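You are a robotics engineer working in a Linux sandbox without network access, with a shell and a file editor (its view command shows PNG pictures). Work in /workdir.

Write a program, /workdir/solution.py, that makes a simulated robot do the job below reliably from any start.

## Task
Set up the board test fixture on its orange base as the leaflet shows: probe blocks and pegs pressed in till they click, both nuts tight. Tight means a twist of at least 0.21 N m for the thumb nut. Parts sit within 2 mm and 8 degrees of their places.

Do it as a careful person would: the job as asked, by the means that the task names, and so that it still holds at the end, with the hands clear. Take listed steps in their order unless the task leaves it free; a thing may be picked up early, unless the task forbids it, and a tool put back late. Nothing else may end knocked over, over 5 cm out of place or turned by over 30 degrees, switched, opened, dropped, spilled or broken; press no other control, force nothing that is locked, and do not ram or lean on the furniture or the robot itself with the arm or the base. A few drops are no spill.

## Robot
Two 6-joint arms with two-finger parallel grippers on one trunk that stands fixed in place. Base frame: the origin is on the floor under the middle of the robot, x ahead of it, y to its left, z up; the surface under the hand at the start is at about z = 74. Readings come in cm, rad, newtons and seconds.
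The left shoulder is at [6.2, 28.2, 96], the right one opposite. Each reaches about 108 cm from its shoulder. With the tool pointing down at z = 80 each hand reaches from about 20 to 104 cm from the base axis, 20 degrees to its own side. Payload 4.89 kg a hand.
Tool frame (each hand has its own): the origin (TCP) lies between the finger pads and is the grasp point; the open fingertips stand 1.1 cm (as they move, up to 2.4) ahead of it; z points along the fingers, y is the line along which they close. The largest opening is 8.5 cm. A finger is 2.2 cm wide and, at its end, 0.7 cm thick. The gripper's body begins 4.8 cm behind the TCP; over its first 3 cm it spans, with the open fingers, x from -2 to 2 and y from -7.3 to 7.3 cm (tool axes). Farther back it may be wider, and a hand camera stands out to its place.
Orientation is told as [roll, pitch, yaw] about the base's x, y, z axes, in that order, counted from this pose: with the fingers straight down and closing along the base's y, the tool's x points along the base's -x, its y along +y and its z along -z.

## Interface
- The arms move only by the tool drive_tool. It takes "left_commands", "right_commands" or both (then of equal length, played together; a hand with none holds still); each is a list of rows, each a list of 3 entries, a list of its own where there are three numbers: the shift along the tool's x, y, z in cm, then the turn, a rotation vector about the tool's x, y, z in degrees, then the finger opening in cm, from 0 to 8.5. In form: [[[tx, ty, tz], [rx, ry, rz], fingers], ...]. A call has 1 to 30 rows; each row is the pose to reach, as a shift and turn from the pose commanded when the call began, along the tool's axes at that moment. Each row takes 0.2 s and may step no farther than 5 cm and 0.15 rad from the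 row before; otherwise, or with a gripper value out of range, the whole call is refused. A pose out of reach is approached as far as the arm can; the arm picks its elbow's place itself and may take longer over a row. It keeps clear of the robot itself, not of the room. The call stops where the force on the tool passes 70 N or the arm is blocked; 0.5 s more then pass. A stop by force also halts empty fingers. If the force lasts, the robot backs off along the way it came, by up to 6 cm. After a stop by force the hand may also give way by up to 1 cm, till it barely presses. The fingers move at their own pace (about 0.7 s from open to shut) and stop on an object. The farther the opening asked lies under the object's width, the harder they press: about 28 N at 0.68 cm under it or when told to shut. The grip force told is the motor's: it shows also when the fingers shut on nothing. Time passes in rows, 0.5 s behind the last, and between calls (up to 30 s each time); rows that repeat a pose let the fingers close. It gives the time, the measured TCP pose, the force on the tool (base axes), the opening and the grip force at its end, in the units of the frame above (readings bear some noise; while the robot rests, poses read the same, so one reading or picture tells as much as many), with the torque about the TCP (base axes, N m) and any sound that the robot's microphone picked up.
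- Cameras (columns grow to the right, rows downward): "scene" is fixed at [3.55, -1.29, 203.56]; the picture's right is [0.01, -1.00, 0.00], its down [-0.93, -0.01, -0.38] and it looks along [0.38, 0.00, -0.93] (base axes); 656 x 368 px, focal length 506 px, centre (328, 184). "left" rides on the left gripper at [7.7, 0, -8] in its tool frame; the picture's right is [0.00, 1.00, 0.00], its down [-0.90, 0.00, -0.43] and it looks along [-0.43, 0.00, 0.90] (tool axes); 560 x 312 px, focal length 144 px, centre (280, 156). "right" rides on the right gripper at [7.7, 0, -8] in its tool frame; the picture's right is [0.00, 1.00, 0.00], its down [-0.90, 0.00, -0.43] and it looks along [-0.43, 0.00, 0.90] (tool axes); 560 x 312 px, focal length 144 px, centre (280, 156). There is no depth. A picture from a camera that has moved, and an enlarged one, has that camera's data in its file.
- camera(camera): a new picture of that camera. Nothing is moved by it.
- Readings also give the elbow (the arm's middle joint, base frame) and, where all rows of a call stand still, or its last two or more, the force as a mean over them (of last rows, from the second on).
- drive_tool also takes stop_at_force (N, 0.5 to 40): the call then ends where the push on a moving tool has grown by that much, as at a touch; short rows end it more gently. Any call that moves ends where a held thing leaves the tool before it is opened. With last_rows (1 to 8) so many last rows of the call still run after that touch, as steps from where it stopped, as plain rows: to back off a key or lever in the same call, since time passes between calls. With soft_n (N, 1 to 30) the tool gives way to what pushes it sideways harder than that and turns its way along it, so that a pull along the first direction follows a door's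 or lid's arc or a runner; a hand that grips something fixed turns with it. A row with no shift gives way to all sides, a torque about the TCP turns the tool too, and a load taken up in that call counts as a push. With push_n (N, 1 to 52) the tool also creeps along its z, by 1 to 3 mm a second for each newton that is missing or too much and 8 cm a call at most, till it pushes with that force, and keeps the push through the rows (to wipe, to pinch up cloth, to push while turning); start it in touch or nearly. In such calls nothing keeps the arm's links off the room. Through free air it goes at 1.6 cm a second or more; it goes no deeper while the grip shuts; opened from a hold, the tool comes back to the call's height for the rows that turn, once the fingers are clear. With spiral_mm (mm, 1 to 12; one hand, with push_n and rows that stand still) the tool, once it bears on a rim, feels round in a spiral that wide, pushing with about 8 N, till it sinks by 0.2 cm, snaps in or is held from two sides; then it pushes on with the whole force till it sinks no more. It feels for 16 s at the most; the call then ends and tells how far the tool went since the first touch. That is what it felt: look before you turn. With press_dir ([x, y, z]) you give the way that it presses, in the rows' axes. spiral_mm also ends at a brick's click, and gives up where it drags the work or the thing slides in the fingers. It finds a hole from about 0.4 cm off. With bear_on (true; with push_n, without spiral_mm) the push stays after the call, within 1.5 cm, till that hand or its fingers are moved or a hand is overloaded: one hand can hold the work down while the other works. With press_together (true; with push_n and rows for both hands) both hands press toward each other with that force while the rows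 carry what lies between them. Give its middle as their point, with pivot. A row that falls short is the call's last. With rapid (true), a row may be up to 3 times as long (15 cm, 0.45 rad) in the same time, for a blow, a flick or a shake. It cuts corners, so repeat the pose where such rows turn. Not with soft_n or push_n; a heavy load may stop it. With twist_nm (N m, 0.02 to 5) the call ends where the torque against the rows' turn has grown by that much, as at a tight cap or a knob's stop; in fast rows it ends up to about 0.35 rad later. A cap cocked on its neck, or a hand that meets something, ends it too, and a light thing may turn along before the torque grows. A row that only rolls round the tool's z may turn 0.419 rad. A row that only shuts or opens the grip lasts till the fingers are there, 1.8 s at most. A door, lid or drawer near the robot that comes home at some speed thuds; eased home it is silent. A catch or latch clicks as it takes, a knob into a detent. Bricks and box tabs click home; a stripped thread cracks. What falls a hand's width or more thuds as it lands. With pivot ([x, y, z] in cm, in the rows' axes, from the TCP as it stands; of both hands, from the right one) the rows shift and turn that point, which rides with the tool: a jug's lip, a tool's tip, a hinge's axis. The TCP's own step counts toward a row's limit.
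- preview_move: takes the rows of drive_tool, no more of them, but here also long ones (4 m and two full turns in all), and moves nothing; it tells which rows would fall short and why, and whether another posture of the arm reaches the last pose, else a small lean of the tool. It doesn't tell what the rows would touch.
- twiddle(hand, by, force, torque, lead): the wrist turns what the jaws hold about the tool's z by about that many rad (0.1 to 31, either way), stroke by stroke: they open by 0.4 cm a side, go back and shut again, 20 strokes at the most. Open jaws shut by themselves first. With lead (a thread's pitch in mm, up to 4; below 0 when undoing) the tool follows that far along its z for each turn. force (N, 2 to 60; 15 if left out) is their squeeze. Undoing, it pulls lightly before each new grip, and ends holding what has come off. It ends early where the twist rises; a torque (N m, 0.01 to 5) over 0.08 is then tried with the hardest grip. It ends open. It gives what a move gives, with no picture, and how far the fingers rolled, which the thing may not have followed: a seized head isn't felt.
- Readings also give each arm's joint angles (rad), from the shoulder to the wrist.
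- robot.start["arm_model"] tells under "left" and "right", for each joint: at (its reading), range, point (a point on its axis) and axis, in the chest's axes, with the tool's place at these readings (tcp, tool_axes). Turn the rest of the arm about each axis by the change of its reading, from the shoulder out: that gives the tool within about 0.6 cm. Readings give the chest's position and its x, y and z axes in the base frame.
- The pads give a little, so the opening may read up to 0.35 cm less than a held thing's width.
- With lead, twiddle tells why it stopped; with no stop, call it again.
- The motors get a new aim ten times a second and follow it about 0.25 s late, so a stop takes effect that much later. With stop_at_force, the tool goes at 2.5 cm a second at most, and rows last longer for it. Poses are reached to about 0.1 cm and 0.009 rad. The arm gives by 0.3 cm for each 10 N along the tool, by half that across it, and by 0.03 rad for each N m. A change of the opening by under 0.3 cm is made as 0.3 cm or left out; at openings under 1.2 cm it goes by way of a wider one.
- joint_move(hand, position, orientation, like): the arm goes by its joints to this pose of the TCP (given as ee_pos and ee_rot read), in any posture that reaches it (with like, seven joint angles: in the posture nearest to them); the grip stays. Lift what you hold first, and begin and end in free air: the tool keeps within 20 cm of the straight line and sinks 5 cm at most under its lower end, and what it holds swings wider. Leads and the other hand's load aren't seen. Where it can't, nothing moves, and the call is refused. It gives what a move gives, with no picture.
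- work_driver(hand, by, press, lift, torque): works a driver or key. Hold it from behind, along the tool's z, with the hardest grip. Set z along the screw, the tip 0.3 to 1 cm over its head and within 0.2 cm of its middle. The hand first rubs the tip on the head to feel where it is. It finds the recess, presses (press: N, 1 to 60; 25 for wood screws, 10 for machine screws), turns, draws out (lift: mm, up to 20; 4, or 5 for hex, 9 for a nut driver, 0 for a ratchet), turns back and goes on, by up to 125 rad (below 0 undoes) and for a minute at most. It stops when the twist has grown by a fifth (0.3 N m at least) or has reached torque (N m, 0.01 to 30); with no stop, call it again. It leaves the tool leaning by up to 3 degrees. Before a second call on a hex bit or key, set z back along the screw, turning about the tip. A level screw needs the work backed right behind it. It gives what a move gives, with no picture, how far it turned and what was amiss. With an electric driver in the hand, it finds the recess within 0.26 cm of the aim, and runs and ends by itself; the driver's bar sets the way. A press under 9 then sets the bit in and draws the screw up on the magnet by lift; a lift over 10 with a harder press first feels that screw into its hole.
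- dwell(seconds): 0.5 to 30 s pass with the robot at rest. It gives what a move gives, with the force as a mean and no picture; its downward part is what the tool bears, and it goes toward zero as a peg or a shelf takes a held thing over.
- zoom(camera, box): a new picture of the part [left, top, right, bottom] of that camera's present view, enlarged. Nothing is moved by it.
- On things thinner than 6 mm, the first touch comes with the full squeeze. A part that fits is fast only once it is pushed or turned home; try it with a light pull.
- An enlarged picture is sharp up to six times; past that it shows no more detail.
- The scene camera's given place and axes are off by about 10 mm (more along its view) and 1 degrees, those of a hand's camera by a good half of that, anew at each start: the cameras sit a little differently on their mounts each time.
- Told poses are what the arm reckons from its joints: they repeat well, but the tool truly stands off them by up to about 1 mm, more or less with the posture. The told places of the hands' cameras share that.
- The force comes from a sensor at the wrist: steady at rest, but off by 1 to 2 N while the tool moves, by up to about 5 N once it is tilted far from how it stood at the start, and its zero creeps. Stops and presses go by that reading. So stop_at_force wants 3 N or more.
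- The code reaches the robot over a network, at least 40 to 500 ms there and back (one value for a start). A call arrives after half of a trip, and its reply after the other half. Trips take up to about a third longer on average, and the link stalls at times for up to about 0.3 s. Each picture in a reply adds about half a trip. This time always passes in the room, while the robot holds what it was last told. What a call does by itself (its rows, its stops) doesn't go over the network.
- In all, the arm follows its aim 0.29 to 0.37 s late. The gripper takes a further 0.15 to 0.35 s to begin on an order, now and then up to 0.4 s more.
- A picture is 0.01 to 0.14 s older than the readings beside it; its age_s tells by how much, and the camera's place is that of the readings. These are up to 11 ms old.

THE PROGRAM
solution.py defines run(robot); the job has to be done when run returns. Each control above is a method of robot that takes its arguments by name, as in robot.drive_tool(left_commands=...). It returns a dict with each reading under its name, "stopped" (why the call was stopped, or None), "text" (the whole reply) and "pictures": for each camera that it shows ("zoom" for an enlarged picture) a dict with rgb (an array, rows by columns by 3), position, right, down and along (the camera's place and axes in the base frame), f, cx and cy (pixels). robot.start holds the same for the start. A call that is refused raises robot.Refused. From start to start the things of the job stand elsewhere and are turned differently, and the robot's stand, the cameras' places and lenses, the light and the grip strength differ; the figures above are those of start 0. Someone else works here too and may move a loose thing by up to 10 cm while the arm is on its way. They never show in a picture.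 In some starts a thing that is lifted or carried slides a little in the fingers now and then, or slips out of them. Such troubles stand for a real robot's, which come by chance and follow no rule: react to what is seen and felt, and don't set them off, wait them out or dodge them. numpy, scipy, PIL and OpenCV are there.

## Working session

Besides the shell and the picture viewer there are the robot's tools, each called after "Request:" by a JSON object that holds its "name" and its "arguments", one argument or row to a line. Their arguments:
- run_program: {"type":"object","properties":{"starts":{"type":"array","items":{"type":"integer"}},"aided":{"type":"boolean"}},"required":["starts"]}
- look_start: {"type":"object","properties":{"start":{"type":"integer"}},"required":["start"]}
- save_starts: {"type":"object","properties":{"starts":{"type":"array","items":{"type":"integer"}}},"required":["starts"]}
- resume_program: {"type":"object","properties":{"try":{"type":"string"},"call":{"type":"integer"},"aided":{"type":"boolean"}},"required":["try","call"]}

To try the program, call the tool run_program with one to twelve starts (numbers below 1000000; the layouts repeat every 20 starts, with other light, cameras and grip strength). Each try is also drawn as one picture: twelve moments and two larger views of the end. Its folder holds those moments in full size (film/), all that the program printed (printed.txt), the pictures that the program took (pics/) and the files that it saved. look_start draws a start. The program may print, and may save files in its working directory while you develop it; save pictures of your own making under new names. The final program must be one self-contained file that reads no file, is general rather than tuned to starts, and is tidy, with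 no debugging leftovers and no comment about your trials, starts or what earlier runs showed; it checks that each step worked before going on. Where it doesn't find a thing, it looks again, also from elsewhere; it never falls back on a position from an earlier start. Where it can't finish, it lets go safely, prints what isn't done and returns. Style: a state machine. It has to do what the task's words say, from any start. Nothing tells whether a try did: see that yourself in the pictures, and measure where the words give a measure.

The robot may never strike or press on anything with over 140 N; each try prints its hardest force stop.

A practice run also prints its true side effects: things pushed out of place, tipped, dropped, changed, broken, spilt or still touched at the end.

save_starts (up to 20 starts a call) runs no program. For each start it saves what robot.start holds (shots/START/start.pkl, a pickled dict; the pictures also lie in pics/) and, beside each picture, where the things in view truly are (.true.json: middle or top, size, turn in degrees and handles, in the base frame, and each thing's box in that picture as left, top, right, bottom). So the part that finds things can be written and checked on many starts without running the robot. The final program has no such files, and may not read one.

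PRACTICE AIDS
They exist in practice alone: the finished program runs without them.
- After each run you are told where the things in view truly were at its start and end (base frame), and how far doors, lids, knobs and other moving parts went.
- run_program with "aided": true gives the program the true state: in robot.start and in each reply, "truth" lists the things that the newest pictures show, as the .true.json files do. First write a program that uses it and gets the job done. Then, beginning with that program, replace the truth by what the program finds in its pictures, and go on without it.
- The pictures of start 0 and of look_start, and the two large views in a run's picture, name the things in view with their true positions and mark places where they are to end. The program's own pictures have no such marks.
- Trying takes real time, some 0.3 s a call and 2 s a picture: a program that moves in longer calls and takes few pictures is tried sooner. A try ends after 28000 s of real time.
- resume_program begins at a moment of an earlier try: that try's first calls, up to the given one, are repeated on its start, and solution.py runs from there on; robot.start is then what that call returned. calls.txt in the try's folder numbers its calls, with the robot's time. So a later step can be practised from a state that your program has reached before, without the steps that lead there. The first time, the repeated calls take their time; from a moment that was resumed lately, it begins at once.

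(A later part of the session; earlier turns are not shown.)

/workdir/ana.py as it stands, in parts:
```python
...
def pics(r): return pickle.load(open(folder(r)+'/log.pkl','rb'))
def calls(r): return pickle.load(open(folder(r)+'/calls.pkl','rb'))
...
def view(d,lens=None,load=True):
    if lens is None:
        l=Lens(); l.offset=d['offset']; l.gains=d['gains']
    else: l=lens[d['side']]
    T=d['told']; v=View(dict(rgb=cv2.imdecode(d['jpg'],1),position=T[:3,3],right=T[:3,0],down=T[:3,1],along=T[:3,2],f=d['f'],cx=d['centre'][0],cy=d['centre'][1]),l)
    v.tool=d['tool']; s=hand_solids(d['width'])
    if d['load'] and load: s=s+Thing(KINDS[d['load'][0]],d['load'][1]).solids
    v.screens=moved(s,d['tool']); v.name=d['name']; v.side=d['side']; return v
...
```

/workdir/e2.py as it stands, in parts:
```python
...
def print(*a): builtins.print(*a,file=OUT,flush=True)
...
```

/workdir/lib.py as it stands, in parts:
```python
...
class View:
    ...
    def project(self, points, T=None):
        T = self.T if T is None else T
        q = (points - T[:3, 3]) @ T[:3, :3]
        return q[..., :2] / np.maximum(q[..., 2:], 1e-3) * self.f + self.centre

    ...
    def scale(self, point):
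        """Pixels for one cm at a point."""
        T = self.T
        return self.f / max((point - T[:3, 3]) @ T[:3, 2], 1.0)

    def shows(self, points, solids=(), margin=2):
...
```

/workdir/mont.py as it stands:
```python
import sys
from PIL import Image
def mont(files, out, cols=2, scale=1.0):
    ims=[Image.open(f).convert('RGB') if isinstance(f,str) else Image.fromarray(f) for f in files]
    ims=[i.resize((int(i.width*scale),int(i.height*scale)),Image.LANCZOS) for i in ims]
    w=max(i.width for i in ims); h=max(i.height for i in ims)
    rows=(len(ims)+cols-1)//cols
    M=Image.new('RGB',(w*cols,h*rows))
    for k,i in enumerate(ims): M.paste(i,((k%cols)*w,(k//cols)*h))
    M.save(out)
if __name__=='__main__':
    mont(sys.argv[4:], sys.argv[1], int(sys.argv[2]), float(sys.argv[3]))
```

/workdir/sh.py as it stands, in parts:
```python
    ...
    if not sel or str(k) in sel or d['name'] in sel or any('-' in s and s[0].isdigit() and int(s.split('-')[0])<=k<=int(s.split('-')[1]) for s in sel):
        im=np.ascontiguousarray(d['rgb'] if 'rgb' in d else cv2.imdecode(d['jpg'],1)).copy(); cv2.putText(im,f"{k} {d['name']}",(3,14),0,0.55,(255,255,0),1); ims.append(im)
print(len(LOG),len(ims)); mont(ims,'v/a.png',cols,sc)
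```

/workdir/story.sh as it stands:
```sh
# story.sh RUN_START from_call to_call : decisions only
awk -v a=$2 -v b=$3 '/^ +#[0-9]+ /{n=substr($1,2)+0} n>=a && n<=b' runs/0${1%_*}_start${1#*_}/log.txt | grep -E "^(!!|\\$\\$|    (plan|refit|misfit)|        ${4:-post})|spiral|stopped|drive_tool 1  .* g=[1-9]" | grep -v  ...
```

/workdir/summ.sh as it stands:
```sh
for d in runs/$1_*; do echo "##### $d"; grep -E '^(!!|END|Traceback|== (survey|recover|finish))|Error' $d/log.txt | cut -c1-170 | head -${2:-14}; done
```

Request:
{"name": "run_program", "arguments": {
  "starts": [95,97,99,82,85,88,89,90,93,96,98,87],
  "aided": true
}}

```text
start 95: the program ran to its end; ended at 1080 s after 467 calls; force stops 0; side effects: none; picture: runs/028_start95/film.png
truly, at the start (base frame, cm): fixture base middle [66.1, 1.5, 79.6], turned -147.0 degrees; support post middle [52.4, 26.4, 79.0], turned -88.0 degrees; support post middle [57.0, 26.5, 79.0], turned -88.0 degrees; support post middle [61.5, 26.7, 79.0], turned -88.0 degrees; support post middle [66.1, 26.8, 79.0], turned -88.0 degrees; main board middle [72.4, -23.9, 76.2], turned 173.0 degrees; pressure bridge middle [49.2, 3.0, 76.3], turned -92.0 degrees; spacer sleeve middle [72.1, 17.9, 76.6], turned -126.0 degrees; spacer sleeve middle [44.1, -16.6, 76.6], turned 5.0 degrees; blue probe block middle [52.5, 21.9, 78.7], turned -88.0 degrees; red probe block middle [57.1, 22.0, 78.7], turned -88.0 degrees; green probe block middle [61.7, 22.2, 78.7], turned -88.0 degrees; yellow probe block middle [66.3, 22.3, 78.7], turned -88.0 degrees; pressure peg middle [40.9, 3.3, 74.5], turned 150.0 degrees; pressure peg middle [75.6, 39.8, 74.6], turned 119.0 degrees; pressure peg middle [42.6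, 12.4, 74.6], turned -43.0 degrees
truly, at the end (base frame, cm): fixture base middle [66.1, 1.5, 79.6], turned -147.0 degrees; support post middle [59.9, 0.0, 78.2], turned -88.0 degrees; support post middle [72.3, 2.9, 78.2], turned -121.0 degrees; support post middle [70.0, 6.5, 78.2], turned -87.0 degrees; support post middle [62.2, -3.6, 78.2], turned -90.0 degrees; main board middle [66.1, 1.5, 80.3], turned -147.0 degrees; pressure bridge middle [66.1, 1.5, 82.9], turned -147.0 degrees; spacer sleeve middle [73.8, 6.5, 79.8], turned -130.0 degrees; spacer sleeve middle [58.3, -3.5, 79.8], turned 4.0 degrees; blue probe block middle [65.6, 0.2, 77.9], turned -147.0 degrees; red probe block middle [69.3, 2.6, 77.9], turned -147.0 degrees; green probe block middle [62.9, 0.4, 77.9], turned 33.0 degrees; yellow probe block middle [66.6, 2.8, 77.9], turned -148.0 degrees; pressure peg middle [70.3, 2.4, 82.3], turned 117.0 degrees; pressure peg middle [63.6, -2.0, 82.3], turned 133.0 degrees; pressure peg middle [61.9, 0.7, 82.3], turned 22.0 degrees

start 97: the program ran to its end; ended at 1243 s after 461 calls; force stops 0; side effects: none; picture: runs/028_start97/film.png
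truly, at the start (base frame, cm): fixture base middle [56.6, 6.4, 79.6], turned -45.0 degrees; support post middle [41.6, 28.8, 79.0], turned -92.0 degrees; support post middle [46.2, 28.6, 79.0], turned -92.0 degrees; support post middle [50.8, 28.5, 79.0], turned -92.0 degrees; support post middle [55.4, 28.3, 79.0], turned -92.0 degrees; main board middle [55.1, -18.4, 76.5], turned -78.0 degrees; pressure bridge middle [36.6, 5.5, 76.3], turned -74.0 degrees; spacer sleeve middle [67.3, -11.3, 76.6], turned -67.0 degrees; spacer sleeve middle [62.2, -9.2, 76.6], turned -109.0 degrees; blue probe block middle [41.4, 24.3, 78.7], turned -92.0 degrees; red probe block middle [46.0, 24.1, 78.7], turned -92.0 degrees; green probe block middle [50.6, 24.0, 78.7], turned -92.0 degrees; yellow probe block middle [55.2, 23.8, 78.7], turned -92.0 degrees; pressure peg middle [63.7, 30.4, 74.6], turned 111.0 degrees; pressure peg middle [32.4, 30.6, 74.6], turned 67.0 degrees; pressure peg middle [35.0, 42.2, 74.6], turned 152.0 degrees
truly, at the end (base frame, cm): fixture base middle [56.6, 6.3, 79.6], turned -45.0 degrees; support post middle [62.3, 3.6, 78.2], turned -90.0 degrees; support post middle [59.3, 0.6, 78.2], turned -90.0 degrees; support post middle [53.8, 12.0, 78.2], turned -105.0 degrees; support post middle [50.8, 9.1, 78.2], turned -90.0 degrees; main board middle [56.6, 6.3, 80.3], turned -45.0 degrees; pressure bridge middle [56.5, 6.3, 82.9], turned -45.0 degrees; spacer sleeve middle [63.1, -0.2, 79.8], turned -66.0 degrees; spacer sleeve middle [50.1, 12.8, 79.8], turned -109.0 degrees; blue probe block middle [57.9, 6.2, 77.9], turned -45.0 degrees; red probe block middle [54.8, 9.3, 77.9], turned -45.0 degrees; green probe block middle [58.3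, 3.4, 77.9], turned -45.0 degrees; yellow probe block middle [55.2, 6.5, 77.9], turned -45.0 degrees; pressure peg middle [54.8, 10.3, 82.3], turned 32.0 degrees; pressure peg middle [58.2, 2.4, 82.3], turned 60.0 degrees; pressure peg middle [52.6, 8.0, 82.3], turned 153.0 degrees

start 99: the program ran to its end; ended at 1411 s after 601 calls; force stops 0; side effects: none; picture: runs/028_start99/film.png
truly, at the start (base frame, cm): fixture base middle [65.9, -5.8, 79.6], turned 0.0 degrees; support post middle [53.8, 20.5, 79.0], turned -90.0 degrees; support post middle [58.4, 20.5, 79.0], turned -90.0 degrees; support post middle [63.0, 20.5, 79.0], turned -90.0 degrees; support post middle [67.6, 20.5, 79.0], turned -90.0 degrees; main board middle [66.3, -27.5, 76.5], turned -89.0 degrees; pressure bridge middle [47.4, -0.7, 76.3], turned -106.0 degrees; spacer sleeve middle [62.1, -31.7, 76.1], turned 92.0 degrees; spacer sleeve middle [48.1, -16.8, 76.6], turned 119.0 degrees; blue probe block middle [53.8, 16.0, 78.7], turned -90.0 degrees; red probe block middle [58.4, 16.0, 78.7], turned -90.0 degrees; green probe block middle [63.0, 16.0, 78.7], turned -90.0 degrees; yellow probe block middle [67.6, 16.0, 78.7], turned -90.0 degrees; pressure peg middle [58.5, 7.9, 74.6], turned 19.0 degrees; pressure peg middle [72.8, 15.2, 74.6], turned 76.0 degrees; pressure peg middle [45.7, 17.9, 74.6], turned 133.0 degrees
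truly, at the end (base frame, cm): fixture base middle [65.9, -5.8, 79.6], turned 0.0 degrees; support post middle [71.9, -3.7, 78.2], turned -90.0 degrees; support post middle [59.9, -3.7, 78.2], turned -90.0 degrees; support post middle [71.9, -7.9, 78.2], turned -90.0 degrees; support post middle [59.9, -7.9, 78.2], turned -90.0 degrees; main board middle [66.0, -5.8, 80.4], turned 0.0 degrees; pressure bridge middle [65.9, -5.8, 82.9], turned 180.0 degrees; spacer sleeve middle [75.1, -5.8, 79.8], turned 162.0 degrees; spacer sleeve middle [56.8, -5.8, 79.8], turned 139.0 degrees; blue probe block middle [67.0, -5.0, 78.0], turned -180.0 degrees; red probe block middle [62.6, -5.0, 77.9], turned -180.0 degrees; green probe block middle [69.2, -6.6, 77.9], turned -180.0 degrees; yellow probe block middle [64.8, -6.6, 77.9], turned 179.0 degrees; pressure peg middle [61.9, -7.4, 82.3], turned -8.0 degrees; pressure peg middle [69.9, -4.2, 82.3], turned 33.0 degrees; pressure peg middle [69.9, -7.4, 82.3], turned 155.0 degrees

start 82: the program ran to its end; ended at 1225 s after 513 calls; force stops 0; side effects: none; picture: runs/028_start82/film.png
truly, at the start (base frame, cm): fixture base middle [60.5, -4.0, 79.6], turned 174.0 degrees; support post middle [47.1, 14.0, 79.0], turned -96.0 degrees; support post middle [51.6, 13.5, 79.0], turned -96.0 degrees; support post middle [56.2, 13.0, 79.0], turned -96.0 degrees; support post middle [60.8, 12.5, 79.0], turned -96.0 degrees; main board middle [70.7, -27.0, 76.0], turned 84.0 degrees; pressure bridge middle [44.2, -7.0, 76.3], turned -92.0 degrees; spacer sleeve middle [49.3, -24.3, 77.4], turned 44.0 degrees; spacer sleeve middle [42.2, -40.4, 76.6], turned 37.0 degrees; blue probe block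 middle [46.6, 9.5, 78.7], turned -96.0 degrees; red probe block middle [51.2, 9.0, 78.7], turned -96.0 degrees; green probe block middle [55.7, 8.5, 78.7], turned -96.0 degrees; yellow probe block middle [60.3, 8.0, 78.7], turned -96.0 degrees; pressure peg middle [72.2, 7.1, 74.6], turned -43.0 degrees; pressure peg middle [36.2, 4.5, 74.6], turned -60.0 degrees; pressure peg middle [68.3, 27.2, 74.6], turned 35.0 degrees
truly, at the end (base frame, cm): fixture base middle [60.5, -4.0, 79.6], turned 174.0 degrees; support post middle [54.3, -5.5, 78.2], turned -95.0 degrees; support post middle [54.7, -1.3, 78.2], turned -95.0 degrees; support post middle [66.2, -6.6, 78.2], turned -111.0 degrees; support post middle [66.7, -2.4, 78.2], turned -96.0 degrees; main board middle [60.5, -3.9, 80.3], turned 174.0 degrees; pressure bridge middle [60.4, -4.0, 82.9], turned 175.0 degrees; spacer sleeve middle [69.6, -4.8, 79.8], turned 39.0 degrees; spacer sleeve middle [51.3, -3.1, 79.8], turned 35.0 degrees; blue probe block middle [59.3, -4.7, 77.9], turned 174.0 degrees; red probe block middle [63.7, -5.1, 77.9], turned 174.0 degrees; green probe block middle [57.3, -2.8, 77.9], turned 174.0 degrees; yellow probe block middle [61.7, -3.3, 77.9], turned 174.0 degrees; pressure peg middle [64.6, -2.7, 82.3], turned -61.0 degrees; pressure peg middle [56.6, -2.0, 82.3], turned -30.0 degrees; pressure peg middle [64.3, -5.9, 82.3], turned 59.0 degrees

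start 85: the program ran to its end; ended at 1213 s after 478 calls; force stops 0; side effects: none; picture: runs/028_start85/film.png
truly, at the start (base frame, cm): fixture base middle [65.3, 4.9, 79.6], turned 92.0 degrees; support post middle [54.3, 27.0, 79.0], turned -89.0 degrees; support post middle [58.9, 27.1, 79.0], turned -89.0 degrees; support post middle [63.5, 27.2, 79.0], turned -89.0 degrees; support post middle [68.1, 27.3, 79.0], turned -89.0 degrees; main board middle [68.9, -28.2, 75.8], turned 150.0 degrees; pressure bridge middle [51.8, 3.9, 76.3], turned -96.0 degrees; spacer sleeve middle [43.5, -5.1, 76.6], turned -145.0 degrees; spacer sleeve middle [43.5, -11.9, 76.6], turned -24.0 degrees; blue probe block middle [54.4, 22.5, 78.7], turned -89.0 degrees; red probe block middle [59.0, 22.6, 78.7], turned -89.0 degrees; green probe block middle [63.6, 22.7, 78.7], turned -89.0 degrees; yellow probe block middle [68.2, 22.8, 78.7], turned -89.0 degrees; pressure peg middle [53.1, 17.9, 74.6], turned -177.0 degrees; pressure peg middle [44.9, 21.5, 74.6], turned 118.0 degrees; pressure peg middle [52.0, 38.1, 74.6], turned -35.0 degrees
truly, at the end (base frame, cm): fixture base middle [65.3, 4.9, 79.6], turned 92.0 degrees; support post middle [62.9, 10.8, 78.2], turned -88.0 degrees; support post middle [67.1, 11.0, 78.2], turned -88.0 degrees; support post middle [67.6, -1.0, 78.2], turned -87.0 degrees; support post middle [63.4, -1.1, 78.2], turned -103.0 degrees; main board middle [65.3, 5.0, 80.3], turned 92.0 degrees; pressure bridge middle [65.3, 4.9, 82.9], turned -88.0 degrees; spacer sleeve middle [65.7, -4.3, 79.8], turned -149.0 degrees; spacer sleeve middle [64.9, 14.1, 79.8], turned -19.0 degrees; blue probe block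 middle [64.4, 6.0, 77.9], turned -88.0 degrees; red probe block middle [64.6, 1.6, 77.9], turned -88.0 degrees; green probe block middle [65.9, 8.2, 77.9], turned -87.0 degrees; yellow probe block middle [66.1, 3.9, 77.9], turned -87.0 degrees; pressure peg middle [63.5, 8.9, 82.3], turned 171.0 degrees; pressure peg middle [67.0, 1.0, 82.3], turned 133.0 degrees; pressure peg middle [63.8, 0.9, 82.3], turned -141.0 degrees

start 88: the program ran to its end; ended at 1231 s after 484 calls; force stops 0; side effects: none; picture: runs/028_start88/film.png
truly, at the start (base frame, cm): fixture base middle [71.3, 2.6, 79.6], turned -180.0 degrees; support post middle [62.8, 23.7, 79.0], turned -90.0 degrees; support post middle [67.4, 23.7, 79.0], turned -90.0 degrees; support post middle [72.0, 23.6, 79.0], turned -90.0 degrees; support post middle [76.6, 23.6, 79.0], turned -90.0 degrees; main board middle [73.5, -22.5, 76.5], turned -53.0 degrees; pressure bridge middle [53.5, 2.8, 76.3], turned -87.0 degrees; spacer sleeve middle [52.8, -28.9, 77.4], turned 57.0 degrees; spacer sleeve middle [75.7, -7.0, 76.6], turned 62.0 degrees; blue probe block middle [62.8, 19.2, 78.7], turned -90.0 degrees; red probe block middle [67.4, 19.2, 78.7], turned -90.0 degrees; green probe block middle [72.0, 19.1, 78.7], turned -90.0 degrees; yellow probe block middle [76.6, 19.1, 78.7], turned -90.0 degrees; pressure peg middle [62.0, 12.0, 74.6], turned 165.0 degrees; pressure peg middle [74.7, 12.5, 74.6], turned 4.0 degrees; pressure peg middle [71.1, -5.9, 74.6], turned 49.0 degrees
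truly, at the end (base frame, cm): fixture base middle [71.3, 2.5, 79.6], turned -179.0 degrees; support post middle [65.3, 0.4, 78.2], turned -89.0 degrees; support post middle [77.2, 4.7, 78.2], turned -89.0 degrees; support post middle [65.2, 4.6, 78.2], turned -89.0 degrees; support post middle [77.3, 0.5, 78.2], turned -104.0 degrees; main board middle [71.2, 2.5, 80.3], turned -180.0 degrees; pressure bridge middle [71.3, 2.5, 82.9], turned -179.0 degrees; spacer sleeve middle [62.1, 2.5, 79.8], turned 61.0 degrees; spacer sleeve middle [80.5, 2.6, 79.8], turned 61.0 degrees; blue probe block middle [70.2, 1.7, 77.9], turned -180.0 degrees; red probe block middle [74.6, 1.7, 77.9], turned -180.0 degrees; green probe block middle [68.0, 3.3, 77.9], turned -180.0 degrees; yellow probe block middle [72.4, 3.3, 77.9], turned -180.0 degrees; pressure peg middle [67.3, 0.8, 82.3], turned 102.0 degrees; pressure peg middle [67.3, 4.0, 82.3], turned 79.0 degrees; pressure peg middle [75.3, 4.1, 82.3], turned 109.0 degrees

start 89: the program ran to its end; ended at 1178 s after 472 calls; force stops 0; side effects: none; picture: runs/028_start89/film.png
truly, at the start (base frame, cm): fixture base middle [53.7, 3.0, 79.6], turned -90.0 degrees; support post middle [39.1, 23.2, 79.0], turned -89.0 degrees; support post middle [43.7, 23.3, 79.0], turned -89.0 degrees; support post middle [48.3, 23.4, 79.0], turned -89.0 degrees; support post middle [52.9, 23.4, 79.0], turned -89.0 degrees; main board middle [60.8, -18.8, 76.5], turned 46.0 degrees; pressure bridge middle [38.1, 3.5, 76.3], turned -90.0 degrees; spacer sleeve middle [44.6, -8.8, 76.6], turned -137.0 degrees; spacer sleeve middle [49.2, -29.1, 76.6], turned 110.0 degrees; blue probe block middle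 [39.1, 18.7, 78.7], turned -89.0 degrees; red probe block middle [43.7, 18.8, 78.7], turned -89.0 degrees; green probe block middle [48.3, 18.9, 78.7], turned -89.0 degrees; yellow probe block middle [52.9, 18.9, 78.7], turned -89.0 degrees; pressure peg middle [66.4, 7.1, 74.6], turned -154.0 degrees; pressure peg middle [53.4, 40.0, 74.6], turned -8.0 degrees; pressure peg middle [66.0, 27.5, 74.6], turned 125.0 degrees
truly, at the end (base frame, cm): fixture base middle [53.7, 3.0, 79.6], turned -90.0 degrees; support post middle [55.8, -3.0, 78.2], turned -90.0 degrees; support post middle [51.6, -3.0, 78.2], turned -90.0 degrees; support post middle [55.8, 9.0, 78.2], turned -90.0 degrees; support post middle [51.6, 9.0, 78.2], turned -74.0 degrees; main board middle [53.7, 3.1, 80.3], turned -90.0 degrees; pressure bridge middle [53.7, 3.0, 82.9], turned -90.0 degrees; spacer sleeve middle [53.7, 12.2, 79.8], turned -127.0 degrees; spacer sleeve middle [53.7, -6.2, 79.8], turned 104.0 degrees; blue probe block middle [54.4, 1.9, 77.9], turned -90.0 degrees; red probe block middle [54.4, 6.3, 77.9], turned -90.0 degrees; green probe block middle [52.8, -0.3, 77.9], turned -90.0 degrees; yellow probe block middle [52.8, 4.1, 77.9], turned -90.0 degrees; pressure peg middle [52.1, -1.0, 82.3], turned -161.0 degrees; pressure peg middle [55.2, 7.0, 82.3], turned 36.0 degrees; pressure peg middle [52.0, 7.0, 82.3], turned -179.0 degrees

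start 90: the program ran to its end; ended at 1157 s after 472 calls; force stops 0; side effects: none; picture: runs/028_start90/film.png
truly, at the start (base frame, cm): fixture base middle [54.5, 5.3, 79.6], turned 81.0 degrees; support post middle [38.9, 29.7, 79.0], turned -102.0 degrees; support post middle [43.4, 28.8, 79.0], turned -102.0 degrees; support post middle [47.9, 27.8, 79.0], turned -102.0 degrees; support post middle [52.4, 26.9, 79.0], turned -102.0 degrees; main board middle [61.8, -22.2, 76.3], turned -71.0 degrees; pressure bridge middle [39.2, 3.0, 76.3], turned -92.0 degrees; spacer sleeve middle [65.8, 4.1, 76.6], turned 38.0 degrees; spacer sleeve middle [42.6, -11.2, 76.6], turned -164.0 degrees; blue probe block middle [38.0, 25.3, 78.7], turned -102.0 degrees; red probe block middle [42.5, 24.4, 78.7], turned -102.0 degrees; green probe block middle [47.0, 23.4, 78.7], turned -102.0 degrees; yellow probe block middle [51.5, 22.5, 78.7], turned -102.0 degrees; pressure peg middle [44.6, 3.9, 74.6], turned 54.0 degrees; pressure peg middle [31.9, -3.3, 74.6], turned -132.0 degrees; pressure peg middle [32.6, 10.8, 74.6], turned 97.0 degrees
truly, at the end (base frame, cm): fixture base middle [54.4, 5.3, 79.6], turned 81.0 degrees; support post middle [53.3, 11.5, 78.2], turned -99.0 degrees; support post middle [57.4, 10.9, 78.2], turned -98.0 degrees; support post middle [51.5, -0.3, 78.2], turned -113.0 degrees; support post middle [55.6, -0.9, 78.2], turned 81.0 degrees; main board middle [54.4, 5.3, 80.3], turned 82.0 degrees; pressure bridge middle [54.5, 5.3, 82.9], turned -99.0 degrees; spacer sleeve middle [53.0, -3.7, 79.8], turned 34.0 degrees; spacer sleeve middle [55.9, 14.4, 79.8], turned -167.0 degrees; blue probe block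 middle [53.8, 6.5, 77.9], turned -99.0 degrees; red probe block middle [53.1, 2.2, 77.9], turned -99.0 degrees; green probe block middle [55.7, 8.4, 77.9], turned -98.0 degrees; yellow probe block middle [55.0, 4.1, 77.9], turned -99.0 degrees; pressure peg middle [53.5, 9.5, 82.3], turned 86.0 degrees; pressure peg middle [56.7, 9.0, 82.3], turned -135.0 degrees; pressure peg middle [55.4, 1.1, 82.3], turned 68.0 degrees

start 93: the program ran to its end; ended at 897 s after 425 calls; force stops 0; side effects: none; picture: runs/028_start93/film.png
truly, at the start (base frame, cm): fixture base middle [71.5, 3.1, 79.6], turned 11.0 degrees; support post middle [62.5, 20.4, 79.0], turned -91.0 degrees; support post middle [67.1, 20.3, 79.0], turned -91.0 degrees; support post middle [71.7, 20.2, 79.0], turned -91.0 degrees; support post middle [76.3, 20.1, 79.0], turned -91.0 degrees; main board middle [82.0, -30.4, 76.0], turned 63.0 degrees; pressure bridge middle [51.4, -5.8, 76.3], turned -99.0 degrees; spacer sleeve middle [76.6, -10.1, 76.6], turned -71.0 degrees; spacer sleeve middle [53.9, -33.5, 74.9], turned 177.0 degrees; blue probe block middle [62.4, 15.9, 78.7], turned -91.0 degrees; red probe block middle [67.0, 15.8, 78.7], turned -91.0 degrees; green probe block middle [71.6, 15.7, 78.7], turned -91.0 degrees; yellow probe block middle [76.2, 15.6, 78.7], turned -91.0 degrees; pressure peg middle [54.0, 9.7, 74.6], turned 125.0 degrees; pressure peg middle [70.8, 34.7, 74.6], turned 125.0 degrees; pressure peg middle [52.9, 16.4, 74.6], turned 126.0 degrees
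truly, at the end (base frame, cm): fixture base middle [71.5, 3.1, 79.6], turned 11.0 degrees; support post middle [66.0, -0.1, 78.2], turned -79.0 degrees; support post middle [65.2, 4.0, 78.2], turned -94.0 degrees; support post middle [77.8, 2.1, 78.2], turned -94.0 degrees; support post middle [74.5, 17.1, 80.2], turned -125.0 degrees; main board middle [90.1, -30.3, 74.7], turned 46.0 degrees; pressure bridge middle [51.4, -5.8, 76.3], turned -99.0 degrees; spacer sleeve middle [76.6, -10.1, 76.6], turned -71.0 degrees; spacer sleeve middle [53.9, -33.5, 74.9], turned 177.0 degrees; blue probe block middle [72.4, 4.1, 77.9], turned -169.0 degrees; red probe block middle [68.1, 3.3, 77.9], turned -169.0 degrees; green probe block middle [74.8, 2.9, 78.0], turned -169.0 degrees; yellow probe block middle [70.5, 2.1, 77.9], turned -169.0 degrees; pressure peg middle [54.0, 9.7, 74.6], turned 125.0 degrees; pressure peg middle [70.8, 34.7, 74.6], turned 125.0 degrees; pressure peg middle [52.9, 16.4, 74.6], turned 126.0 degrees
Not done: the post at [6.  2.1] on the base.
Not done: the board at [0. 0.] on the base.
Not done: the sleeve at [-9.2  0. ] on the base.
Not done: the sleeve at [9.2 0. ] on the base.
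Not done: the bridge at [0. 0.] on the base.
Not done: the nut at [-9.2  0. ] on the base.
Not done: the nut at [9.2 0. ] on the base.
Not done: the peg at [-4.  -1.6] on the base.
Not done: the peg at [-4.   1.6] on the base.
Not done: the peg at [ 4.  -1.6] on the base.
Not done: the peg at [4.  1.6] on the base.

start 96: the program ran to its end; ended at 1157 s after 479 calls; force stops 0; side effects: none; picture: runs/028_start96/film.png
truly, at the start (base frame, cm): fixture base middle [58.7, -12.0, 79.6], turned -90.0 degrees; support post middle [42.3, 11.5, 79.0], turned -83.0 degrees; support post middle [46.8, 12.0, 79.0], turned -83.0 degrees; support post middle [51.4, 12.6, 79.0], turned -83.0 degrees; support post middle [56.0, 13.1, 79.0], turned -83.0 degrees; main board middle [67.0, -44.5, 76.1], turned -117.0 degrees; pressure bridge middle [46.1, -13.3, 76.3], turned -101.0 degrees; spacer sleeve middle [70.8, -21.2, 76.6], turned -63.0 degrees; spacer sleeve middle [38.0, -22.7, 76.6], turned -15.0 degrees; blue probe block middle [42.8, 7.0, 78.7], turned -83.0 degrees; red probe block middle [47.4, 7.6, 78.7], turned -83.0 degrees; green probe block middle [52.0, 8.1, 78.7], turned -83.0 degrees; yellow probe block middle [56.5, 8.7, 78.7], turned -83.0 degrees; pressure peg middle [69.8, -2.7, 74.6], turned -16.0 degrees; pressure peg middle [38.9, 20.6, 74.6], turned 47.0 degrees; pressure peg middle [60.1, 27.3, 74.6], turned 54.0 degrees
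truly, at the end (base frame, cm): fixture base middle [58.7, -12.0, 79.6], turned -90.0 degrees; support post middle [60.8, -18.0, 78.2], turned -90.0 degrees; support post middle [56.6, -18.0, 78.2], turned -90.0 degrees; support post middle [60.8, -6.0, 78.2], turned -90.0 degrees; support post middle [56.5, -6.0, 78.2], turned -75.0 degrees; main board middle [58.6, -12.0, 80.3], turned -90.0 degrees; pressure bridge middle [58.6, -11.9, 82.9], turned -90.0 degrees; spacer sleeve middle [58.7, -2.8, 79.8], turned -60.0 degrees; spacer sleeve middle [58.7, -21.2, 79.8], turned -14.0 degrees; blue probe block middle [59.5, -13.1, 77.9], turned -90.0 degrees; red probe block middle [59.5, -8.7, 77.9], turned -90.0 degrees; green probe block middle [57.8, -15.3, 77.9], turned -90.0 degrees; yellow probe block middle [57.9, -10.9, 77.9], turned -90.0 degrees; pressure peg middle [60.2, -7.9, 82.3], turned -34.0 degrees; pressure peg middle [60.2, -15.9, 82.3], turned 77.0 degrees; pressure peg middle [57.0, -7.9, 82.3], turned 54.0 degrees

start 98: the program ran to its end; ended at 1247 s after 507 calls; force stops 0; side effects: none; picture: runs/028_start98/film.png
truly, at the start (base frame, cm): fixture base middle [68.7, -2.0, 79.6], turned -90.0 degrees; support post middle [55.4, 19.1, 79.0], turned -86.0 degrees; support post middle [59.9, 19.4, 79.0], turned -86.0 degrees; support post middle [64.5, 19.7, 79.0], turned -86.0 degrees; support post middle [69.1, 20.0, 79.0], turned -86.0 degrees; main board middle [77.1, -36.8, 74.7], turned 10.0 degrees; pressure bridge middle [55.1, -1.0, 76.3], turned -97.0 degrees; spacer sleeve middle [45.9, -4.1, 76.6], turned 89.0 degrees; spacer sleeve middle [51.7, -34.3, 76.6], turned 104.0 degrees; blue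 probe block middle [55.6, 14.6, 78.7], turned -86.0 degrees; red probe block middle [60.2, 14.9, 78.7], turned -86.0 degrees; green probe block middle [64.8, 15.2, 78.7], turned -86.0 degrees; yellow probe block middle [69.4, 15.5, 78.7], turned -86.0 degrees; pressure peg middle [67.5, 32.5, 74.6], turned 59.0 degrees; pressure peg middle [76.1, 34.2, 74.6], turned -86.0 degrees; pressure peg middle [79.9, 4.3, 74.6], turned -31.0 degrees
truly, at the end (base frame, cm): fixture base middle [68.7, -2.0, 79.6], turned -90.0 degrees; support post middle [70.8, -8.0, 78.2], turned -91.0 degrees; support post middle [66.6, -8.0, 78.2], turned -90.0 degrees; support post middle [66.6, 4.0, 78.2], turned -75.0 degrees; support post middle [70.8, 4.0, 78.2], turned -90.0 degrees; main board middle [68.7, -2.0, 80.3], turned -90.0 degrees; pressure bridge middle [68.7, -2.0, 82.9], turned -90.0 degrees; spacer sleeve middle [68.7, 7.2, 79.8], turned 95.0 degrees; spacer sleeve middle [68.7, -11.2, 79.8], turned 99.0 degrees; blue probe block middle [69.5, -3.1, 77.9], turned -90.0 degrees; red probe block middle [69.5, 1.3, 77.9], turned -90.0 degrees; green probe block middle [67.9, -5.3, 77.9], turned -90.0 degrees; yellow probe block middle [67.9, -0.9, 77.9], turned -90.0 degrees; pressure peg middle [67.1, 2.1, 82.3], turned 131.0 degrees; pressure peg middle [70.3, -6.0, 82.3], turned 169.0 degrees; pressure peg middle [67.1, -5.9, 82.3], turned -117.0 degrees

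start 87: the program ran to its end; ended at 1547 s after 582 calls; force stops 0; side effects: none; picture: runs/028_start87/film.png
truly, at the start (base frame, cm): fixture base middle [53.7, 3.0, 79.6], turned -90.0 degrees; support post middle [43.8, 25.5, 79.0], turned -90.0 degrees; support post middle [48.4, 25.5, 79.0], turned -90.0 degrees; support post middle [53.0, 25.5, 79.0], turned -90.0 degrees; support post middle [57.6, 25.5, 79.0], turned -90.0 degrees; main board middle [60.6, -14.4, 76.2], turned -3.0 degrees; pressure bridge middle [36.2, 5.3, 76.3], turned -110.0 degrees; spacer sleeve middle [64.2, 2.5, 76.6], turned 9.0 degrees; spacer sleeve middle [44.1, -10.2, 76.6], turned -47.0 degrees; blue probe block middle [43.8, 21.0, 78.7], turned -90.0 degrees; red probe block middle [48.4, 21.0, 78.7], turned -90.0 degrees; green probe block middle [53.0, 21.0, 78.7], turned -90.0 degrees; yellow probe block middle [57.6, 21.0, 78.7], turned -90.0 degrees; pressure peg middle [54.3, 16.7, 74.6], turned 171.0 degrees; pressure peg middle [34.4, 35.4, 74.6], turned -3.0 degrees; pressure peg middle [45.8, 15.4, 74.6], turned 86.0 degrees
truly, at the end (base frame, cm): fixture base middle [53.7, 3.0, 79.6], turned -90.0 degrees; support post middle [55.7, -3.0, 78.2], turned -90.0 degrees; support post middle [55.8, 9.0, 78.2], turned -90.0 degrees; support post middle [51.6, 9.0, 78.2], turned -90.0 degrees; support post middle [51.6, -3.0, 78.2], turned -90.0 degrees; main board middle [53.7, 3.1, 80.3], turned -90.0 degrees; pressure bridge middle [53.7, 3.1, 82.9], turned -90.0 degrees; spacer sleeve middle [53.7, 12.3, 79.8], turned 12.0 degrees; spacer sleeve middle [53.7, -6.1, 79.8], turned -44.0 degrees; blue probe block middle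 [54.5, 1.9, 77.9], turned -90.0 degrees; red probe block middle [54.5, 6.3, 77.9], turned -90.0 degrees; green probe block middle [52.8, -0.3, 77.9], turned -90.0 degrees; yellow probe block middle [52.8, 4.1, 77.9], turned -90.0 degrees; pressure peg middle [55.3, -0.9, 82.3], turned 100.0 degrees; pressure peg middle [55.3, 7.1, 82.3], turned -11.0 degrees; pressure peg middle [52.1, -0.9, 82.3], turned 62.0 degrees
```

```bash
cd /workdir && bash summ.sh 028 20; bash story.sh 28_93 150 430 post | head -90
```

```text
##### runs/028_start82
== survey [red block 0] t=39 cpu=2 call=28
!! carry: the right arm was stopped: stopped in row 5 (right hand): the held thing left the tool; the commanded pose is now the measured one
== recover [bridge 11] t=466 cpu=39 call=282
== survey [bridge 11] t=471 cpu=39 call=285
!! The peg isn't home yet.
== finish [ 18] t=1221 cpu=76 call=511
END left 0 clock 1225.3
##### runs/028_start85
== survey [red block 0] t=42 cpu=2 call=28
== finish [ 18] t=1208 cpu=56 call=476
END left 0 clock 1212.4
##### runs/028_start87
== survey [red block 0] t=47 cpu=2 call=28
!! No board is within reach; looking again.
== survey [board 8] t=398 cpu=49 call=212
!! No peg is within reach; looking again.
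== survey [peg 16] t=1254 cpu=120 call=444
!! No peg is within reach; looking again.
== survey [peg 17] t=1389 cpu=137 call=516
== finish [ 18] t=1541 cpu=176 call=580
END left 0 clock 1546.4
##### runs/028_start88
== survey [red block 0] t=42 cpu=2 call=28
== finish [ 18] t=1226 cpu=55 call=482
END left 0 clock 1231.3
##### runs/028_start89
== survey [red block 0] t=41 cpu=2 call=28
== finish [ 18] t=1174 cpu=62 call=470
END left 0 clock 1178.3
##### runs/028_start90
== survey [red block 0] t=44 cpu=2 call=28
== finish [ 18] t=1152 cpu=70 call=470
END left 0 clock 1157.1
##### runs/028_start93
== survey [red block 0] t=45 cpu=2 call=29
!! carry: the left arm was stopped: stopped in row 11 (left hand): the held thing left the tool; the commanded pose is now the measured one
== recover [post 4] t=256 cpu=25 call=135
== survey [post 4] t=261 cpu=25 call=138
!! The post is not where it was seen; looking again.
== survey [post 7] t=431 cpu=78 call=227
!! No post is within reach; looking again.
== survey [post 7] t=456 cpu=130 call=252
!! The post is not where it was seen; looking again.
== survey [post 7] t=549 cpu=171 call=277
!! The post is not where it was seen; looking again.
== survey [post 7] t=620 cpu=225 call=309
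!! The post is not where it was seen; looking again.
== survey [post 7] t=694 cpu=278 call=341
!! The post is not where it was seen; looking again.
== survey [post 7] t=758 cpu=315 call=365
!! The post is not where it was seen; looking again.
== survey [post 7] t=830 cpu=366 call=396
!! No post is in sight; looking again.
== finish [post 7] t=860 cpu=416 call=422
##### runs/028_start95
== survey [red block 0] t=41 cpu=2 call=28
== finish [ 18] t=1074 cpu=66 call=465
END left 0 clock 1079.9
##### runs/028_start96
== survey [red block 0] t=39 cpu=2 call=28
== finish [ 18] t=1152 cpu=54 call=477
END left 0 clock 1156.5
##### runs/028_start97
== survey [red block 0] t=49 cpu=2 call=28
== finish [ 18] t=1237 cpu=51 call=459
END left 0 clock 1242.8
##### runs/028_start98
== survey [red block 0] t=44 cpu=2 call=28
== finish [ 18] t=1241 cpu=65 call=505
END left 0 clock 1246.5
##### runs/028_start99
== survey [red block 0] t=42 cpu=2 call=28
!! The sleeve is not where it was seen; looking again.
== survey [sleeve 9] t=393 cpu=34 call=236
!! The nut is not where it was seen; looking again.
== survey [nut 12] t=567 cpu=73 call=329
!! pick: the fingers met something on their way to the peg
== recover [peg 17] t=1262 cpu=103 call=515
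== survey [peg 17] t=1266 cpu=103 call=518
!! pick: the fingers met something on their way to the peg
== recover [peg 17] t=1312 cpu=113 call=545
== survey [peg 17] t=1316 cpu=113 call=548
== finish [ 18] t=1405 cpu=126 call=599
END left 0 clock 1410.8
 post [62.53 20.44 78.02] yaw 88.7 tilt 0.0 0.63
 post [71.7 20.22 78.02] yaw 88.7 tilt 0.0 0.63
 post [67.1 20.33 78.02] yaw 88.7 tilt 0.0 0.60
 post [ 50.07 -15.33 77.45] yaw 162.3 0.32
 plan: True left post at [62.53 20.44 79.12] tilt 0 w 1.3 open 2.5 cost 0.13 final True [65.99 -0.07 77.2 ]
 refit: True post [62.56 20.36 78.02] yaw 88.7 tilt 0.0 score 0.63
 plan: True left post at [62.56 20.36 79.12] tilt 0 w 1.3 open 2.5 cost 0.06 final True [65.99 -0.07 77.2 ]
 refit: True post [62.56 20.34 78.02] yaw 88.7 tilt 0.0 score 0.58
 #172 drive_tool 1 t=334 l p=[62.56 20.32 81.2 ] F=[0.6 0.1 0.7] w=1.28 g=44 
 #177 drive_tool 1 t=344 l p=[66.04 -0.16 82.11] F=[ 0.4 -0.3 0.5] w=1.28 g=43 
 #179 drive_tool 1 t=349 l p=[66.04 -0.13 80.4 ] F=[0.9 0.2 1.2] w=1.28 g=44 
 misfit: 0.09779562733282207 post [66.02 -0.18 77.28] yaw 11.0 tilt 0.0 score 0.54
 plan: True left post at [67.1 20.33 79.12] tilt 0 w 1.3 open 2.5 cost 0.12 final True [65.22 4.01 77.2 ]
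 refit: True post [67.12 20.26 78.02] yaw 88.7 tilt 0.0 score 0.56
 plan: True left post at [67.12 20.26 79.12] tilt 0 w 1.3 open 2.5 cost 0.06 final True [65.22 4.01 77.2 ]
 refit: True post [67.12 20.25 78.02] yaw 88.7 tilt 0.0 score 0.58
 #192 drive_tool 1 t=366 l p=[67.09 20.28 81.22] F=[ 0.8 -0.1 0.6] w=1.28 g=44 
 #197 drive_tool 1 t=376 l p=[65.22 3.96 82.14] F=[1.2 0.2 0.1] w=1.28 g=44 
 #199 drive_tool 1 t=381 l p=[65.21 3.98 80.42] F=[ 0.6 -0.1 0.2] w=1.28 g=44 
 misfit: 0.10914566220873398 post [65.2 3.94 77.28] yaw 10.9 tilt 0.0 score 0.72
 plan: True left post at [71.7 20.22 79.12] tilt 0 w 1.3 open 2.5 cost 0.09 final True [77.79 2.15 77.2 ]
 refit: True post [71.71 20.16 78.02] yaw 88.7 tilt 0.0 score 0.47
 refit: True post [71.72 20.16 78.02] yaw 88.7 tilt 0.0 score 0.49
 plan: True left post at [71.72 20.16 79.12] tilt 0 w 1.3 open 2.5 cost 0.20 final True [77.79 2.15 77.2 ]
 refit: True post [71.72 20.14 78.02] yaw 88.7 tilt 0.0 score 0.51
 #212 drive_tool 1 t=401 l p=[71.72 20.18 81.17] F=[0.9 0.1 0.4] w=1.28 g=44 
 #217 drive_tool 1 t=411 l p=[77.76 2.16 82.07] F=[ 0.5 -0.1 -0.5] w=1.28 g=44 
 #219 drive_tool 1 t=416 l p=[77.8 2.12 80.38] F=[ 0.3 -0.3 0.6] w=1.28 g=44 
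 misfit: 0.12010952847874988 post [77.75 2.08 77.24] yaw 11.1 tilt 0.0 score 0.72
 plan: True right post at [ 51.12 -15.67 77.45] tilt 30 w 1.3 open 2.1 cost 3.56 final True [76.98 6.31 77.2 ]
 refit: False post [ 50.07 -15.33 77.45] yaw 162.3 score 0.32
!! The post is not where it was seen; looking again.
 post [ 52.45 -34.11 74.65] yaw 94.1 0.37
 plan: False
!! No post is within reach; looking again.
 post [52.76 4.16 77.45] yaw -7.8 0.46
 plan: True left post at [51.67 4.31 77.45] tilt 30 w 1.3 open 2.1 cost 3.26 final True [77. 6.31 77.2 ]
 refit: False post [52.76 4.16 77.45] yaw -7.8 score 0.46
!! The post is not where it was seen; looking again.
 post [ 49.67 -15.51 77.45] yaw -7.5 0.40
 plan: True right post at [ 48.58 -15.37 77.45] tilt 30 w 1.3 open 2.1 cost 3.43 final True [76.99 6.32 77.2 ]
 refit: True post [ 49.52 -15.25 77.45] yaw -7.5 score 0.43
 refit: True post [ 49.62 -15.25 77.65] yaw 171.0 tilt 99.3 score 0.48
 plan: True right post at [ 48.55 -15.09 77.48] tilt 45 w 1.3 open 2.1 cost 3.31 final True [76.99 6.32 77.2 ]
 refit: False post [ 49.62 -15.25 77.65] yaw 171.0 tilt 99.3 score 0.48
!! The post is not where it was seen; looking again.
 post [ 84.57 -24.13 74.65] yaw 105.8 0.30
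 plan: True right post at [ 84.87 -25.19 74.65] tilt 223 w 4.4 open 5.2 cost 3.29 final False [ 71.17 -18.56 74.65]
 refit: False post [ 84.57 -24.13 74.65] yaw 105.8 score 0.30
 refit: True post [ 85.71 -25.72 75.16] yaw 177.2 tilt 66.6 score 0.42
 plan: True right post at [ 84.81 -25.25 75.6 ] tilt 30 w 1.3 open 2.5 cost 0.82 final True [76.96 6.33 77.2 ]
 refit: False post [ 85.71 -25.72 75.16] yaw 177.2 tilt 66.6 score 0.42
!! The post is not where it was seen; looking again.
 post [52.75 4.21 77.45] yaw -8.3 0.35
 plan: True left post at [51.66 4.37 77.45] tilt 30 w 1.3 open 2.1 cost 3.71 final True [76.99 6.31 77.2 ]
 refit: False post [52.75 4.21 77.45] yaw -8.3 score 0.35
!! The post is not where it was seen; looking again.
 post [53.14 4.01 77.45] yaw 171.2 0.33
 plan: True right post at [54.23 3.84 77.45] tilt 60 w 1.3 open 2.1 cost 3.99 final True [76.98 6.32 77.2 ]
 refit: True post [53.25 3.71 77.45] yaw 171.2 score 0.36
 refit: False post [53.25 3.71 77.45] yaw 171.2 score 0.36
!! The post is not where it was seen; looking again.
!! No post is in sight; looking again.
```

```bash
cd /workdir && awk '/^ +#[0-9]+ /{n=substr($1,2)+0} n>=124 && n<=139' runs/028_start93/log.txt | cut -c1-200; cat > t88.py <<'E'
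from ana import *
L=pics('28_93'); p=np.array([74.5,17.1,80.2]); ims=[]
for k,d in enumerate(L):
    v=view(d)
    if k>=38 and v.shows(p,margin=15)[0] and v.scale(p)>9:
        uv=v.project(p); s=v.scale(p); r=int(4*s); x,y=int(uv[0]),int(uv[1])
        im=cv2.copyMakeBorder(v.rgb,r,r,r,r,cv2.BORDER_CONSTANT)[y:y+2*r,x:x+2*r]
        im=cv2.resize(im,(220,220),interpolation=cv2.INTER_CUBIC); cv2.putText(im,f"{k} {d['name']}",(3,12),0,.45,(255,255,0),1); ims.append(im)
mont(ims[:24],'v/a.png',6,1)
for c in calls('28_93')[125:170]:
    for t in c.get('truth',[]):
        if t['name']=='support post' and t['centre'][2]>79.5: print(c['n'],t)
E
python t88.py | head -8 | cut -c1-400
```

```text
      #124 drive_tool 3  t=238 l p=[74.65  2.81 84.14] F=[0.3 0.  0. ] Mz=0.00 w=3.26 g=0 
== check [green block 3] t=238 cpu=23 call=124
      #125 pic 43 left
    misfit: 0.1141828061819398 green block [74.8   2.9  77.24] yaw 11.1 tilt 0.0 score 0.65
== choose [post 4] t=238 cpu=23 call=125
    plan: True left post at [76.29 20.08 79.12] tilt 0 w 1.3 open 2.5 cost 0.09 final True [66.02 -0.1  77.2 ]
== locate [post 4] t=238 cpu=24 call=125
      #126 drive_tool 6  t=242 l p=[80.36 13.97 91.53] F=[ 0.1  0.5 -0.3] Mz=-0.01 w=3.26 g=0 
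      #127 pic 44 left
    refit: True post [76.29 20.05 78.02] yaw 88.8 tilt 0.0 score 0.60
    plan: True left post at [76.29 20.05 79.12] tilt 0 w 1.3 open 2.5 cost 0.06 final True [66.02 -0.1  77.2 ]
      #128 drive_tool 5  t=244 l p=[76.28 20.12 84.82] F=[ 0.1 -0.3  0.8] Mz=0.02 w=2.50 g=0 
      #129 pic 45 left
    refit: True post [76.31 20.01 78.02] yaw 88.8 tilt 0.0 score 0.54
== pick [post 4] t=244 cpu=25 call=129
      #130 drive_tool 1  t=246 l p=[76.28 19.99 84.29] F=[0.5 0.7 0.5] Mz=0.01 w=2.50 g=0 
      #131 drive_tool 7 {'stop_at_force': 8} t=248 l p=[76.27 20.02 81.26] F=[-0.1 -0.1  0.4] Mz=0.01 w=2.50 g=0 
      #132 drive_tool 1  t=249 l p=[76.26 20.03 81.26] F=[-0.1 -0.2 -0.1] Mz=0.02 w=2.50 g=0 
      #133 drive_tool 1  t=251 l p=[76.26 20.03 81.25] F=[-0.3 -0.1  0.7] Mz=0.02 w=1.28 g=44 
      #134 drive_tool 5  t=253 l p=[76.31 20.   82.85] F=[ 0.1  0.6 -0.5] Mz=-0.01 w=1.28 g=44 
== carry [post 4] t=253 cpu=25 call=134
      #135 drive_tool 23  t=256 l p=[73.51 15.78 92.42] F=[0.6 0.4 0.2] Mz=0.01 w=0.00 g=36 heard: thud|stopped in row 11 (left hand): the held thing left the tool; 
!! carry: the left arm was stopped: stopped in row 11 (left hand): the held thing left the tool; the commanded pose is now the measured one
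== recover [post 4] t=256 cpu=25 call=135
      #136 dwell 0 {'seconds': 1.0} t=258 l p=[73.51 15.77 92.42] F=[0.5 0.2 0.3] Mz=0.02 w=0.00 g=36 
      #137 drive_tool 1  t=259 l p=[73.51 15.77 92.42] F=[0.5 0.6 0.1] Mz=0.01 w=2.50 g=0 
      #138 drive_tool 3  t=261 l p=[73.52 15.76 96.08] F=[ 0.6 -0.1 -0.4] Mz=0.00 w=2.50 g=0 
== survey [post 4] t=261 cpu=25 call=138
      #139 drive_tool 14  t=265 l p=[ 37.94  49.98 103.89] F=[ 0.2  0.1 -0.1] Mz=0.02 w=2.50 g=0 
134 {'name': 'support post', 'centre': [76.4, 20.1, 80.6], 'size': [1.3, 1.3, 4.4], 'yaw': -92.0, 'tilt': 0, 'foot_top_z': [78.4, 82.8]}
135 {'name': 'support post', 'centre': [74.5, 17.1, 80.2], 'size': [1.3, 1.3, 4.4], 'yaw': -125.0, 'tilt': 1, 'foot_top_z': [78.0, 82.4]}
136 {'name': 'support post', 'centre': [74.5, 17.1, 80.2], 'size': [1.3, 1.3, 4.4], 'yaw': -125.0, 'tilt': 0, 'foot_top_z': [78.0, 82.4]}
137 {'name': 'support post', 'centre': [74.5, 17.1, 80.2], 'size': [1.3, 1.3, 4.4], 'yaw': -125.0, 'tilt': 0, 'foot_top_z': [78.0, 82.4]}
138 {'name': 'support post', 'centre': [74.5, 17.1, 80.2], 'size': [1.3, 1.3, 4.4], 'yaw': -125.0, 'tilt': 0, 'foot_top_z': [78.0, 82.4]}
139 {'name': 'support post', 'centre': [74.5, 17.1, 80.2], 'size': [1.3, 1.3, 4.4], 'yaw': -125.0, 'tilt': 0, 'foot_top_z': [78.0, 82.4]}
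140 {'name': 'support post', 'centre': [74.5, 17.1, 80.2], 'size': [1.3, 1.3, 4.4], 'yaw': -125.0, 'tilt': 0, 'foot_top_z': [78.0, 82.4]}
141 {'name': 'support post', 'centre': [74.5, 17.1, 80.2], 'size': [1.3, 1.3, 4.4], 'yaw': -125.0, 'tilt': 0, 'foot_top_z': [78.0, 82.4]}
```

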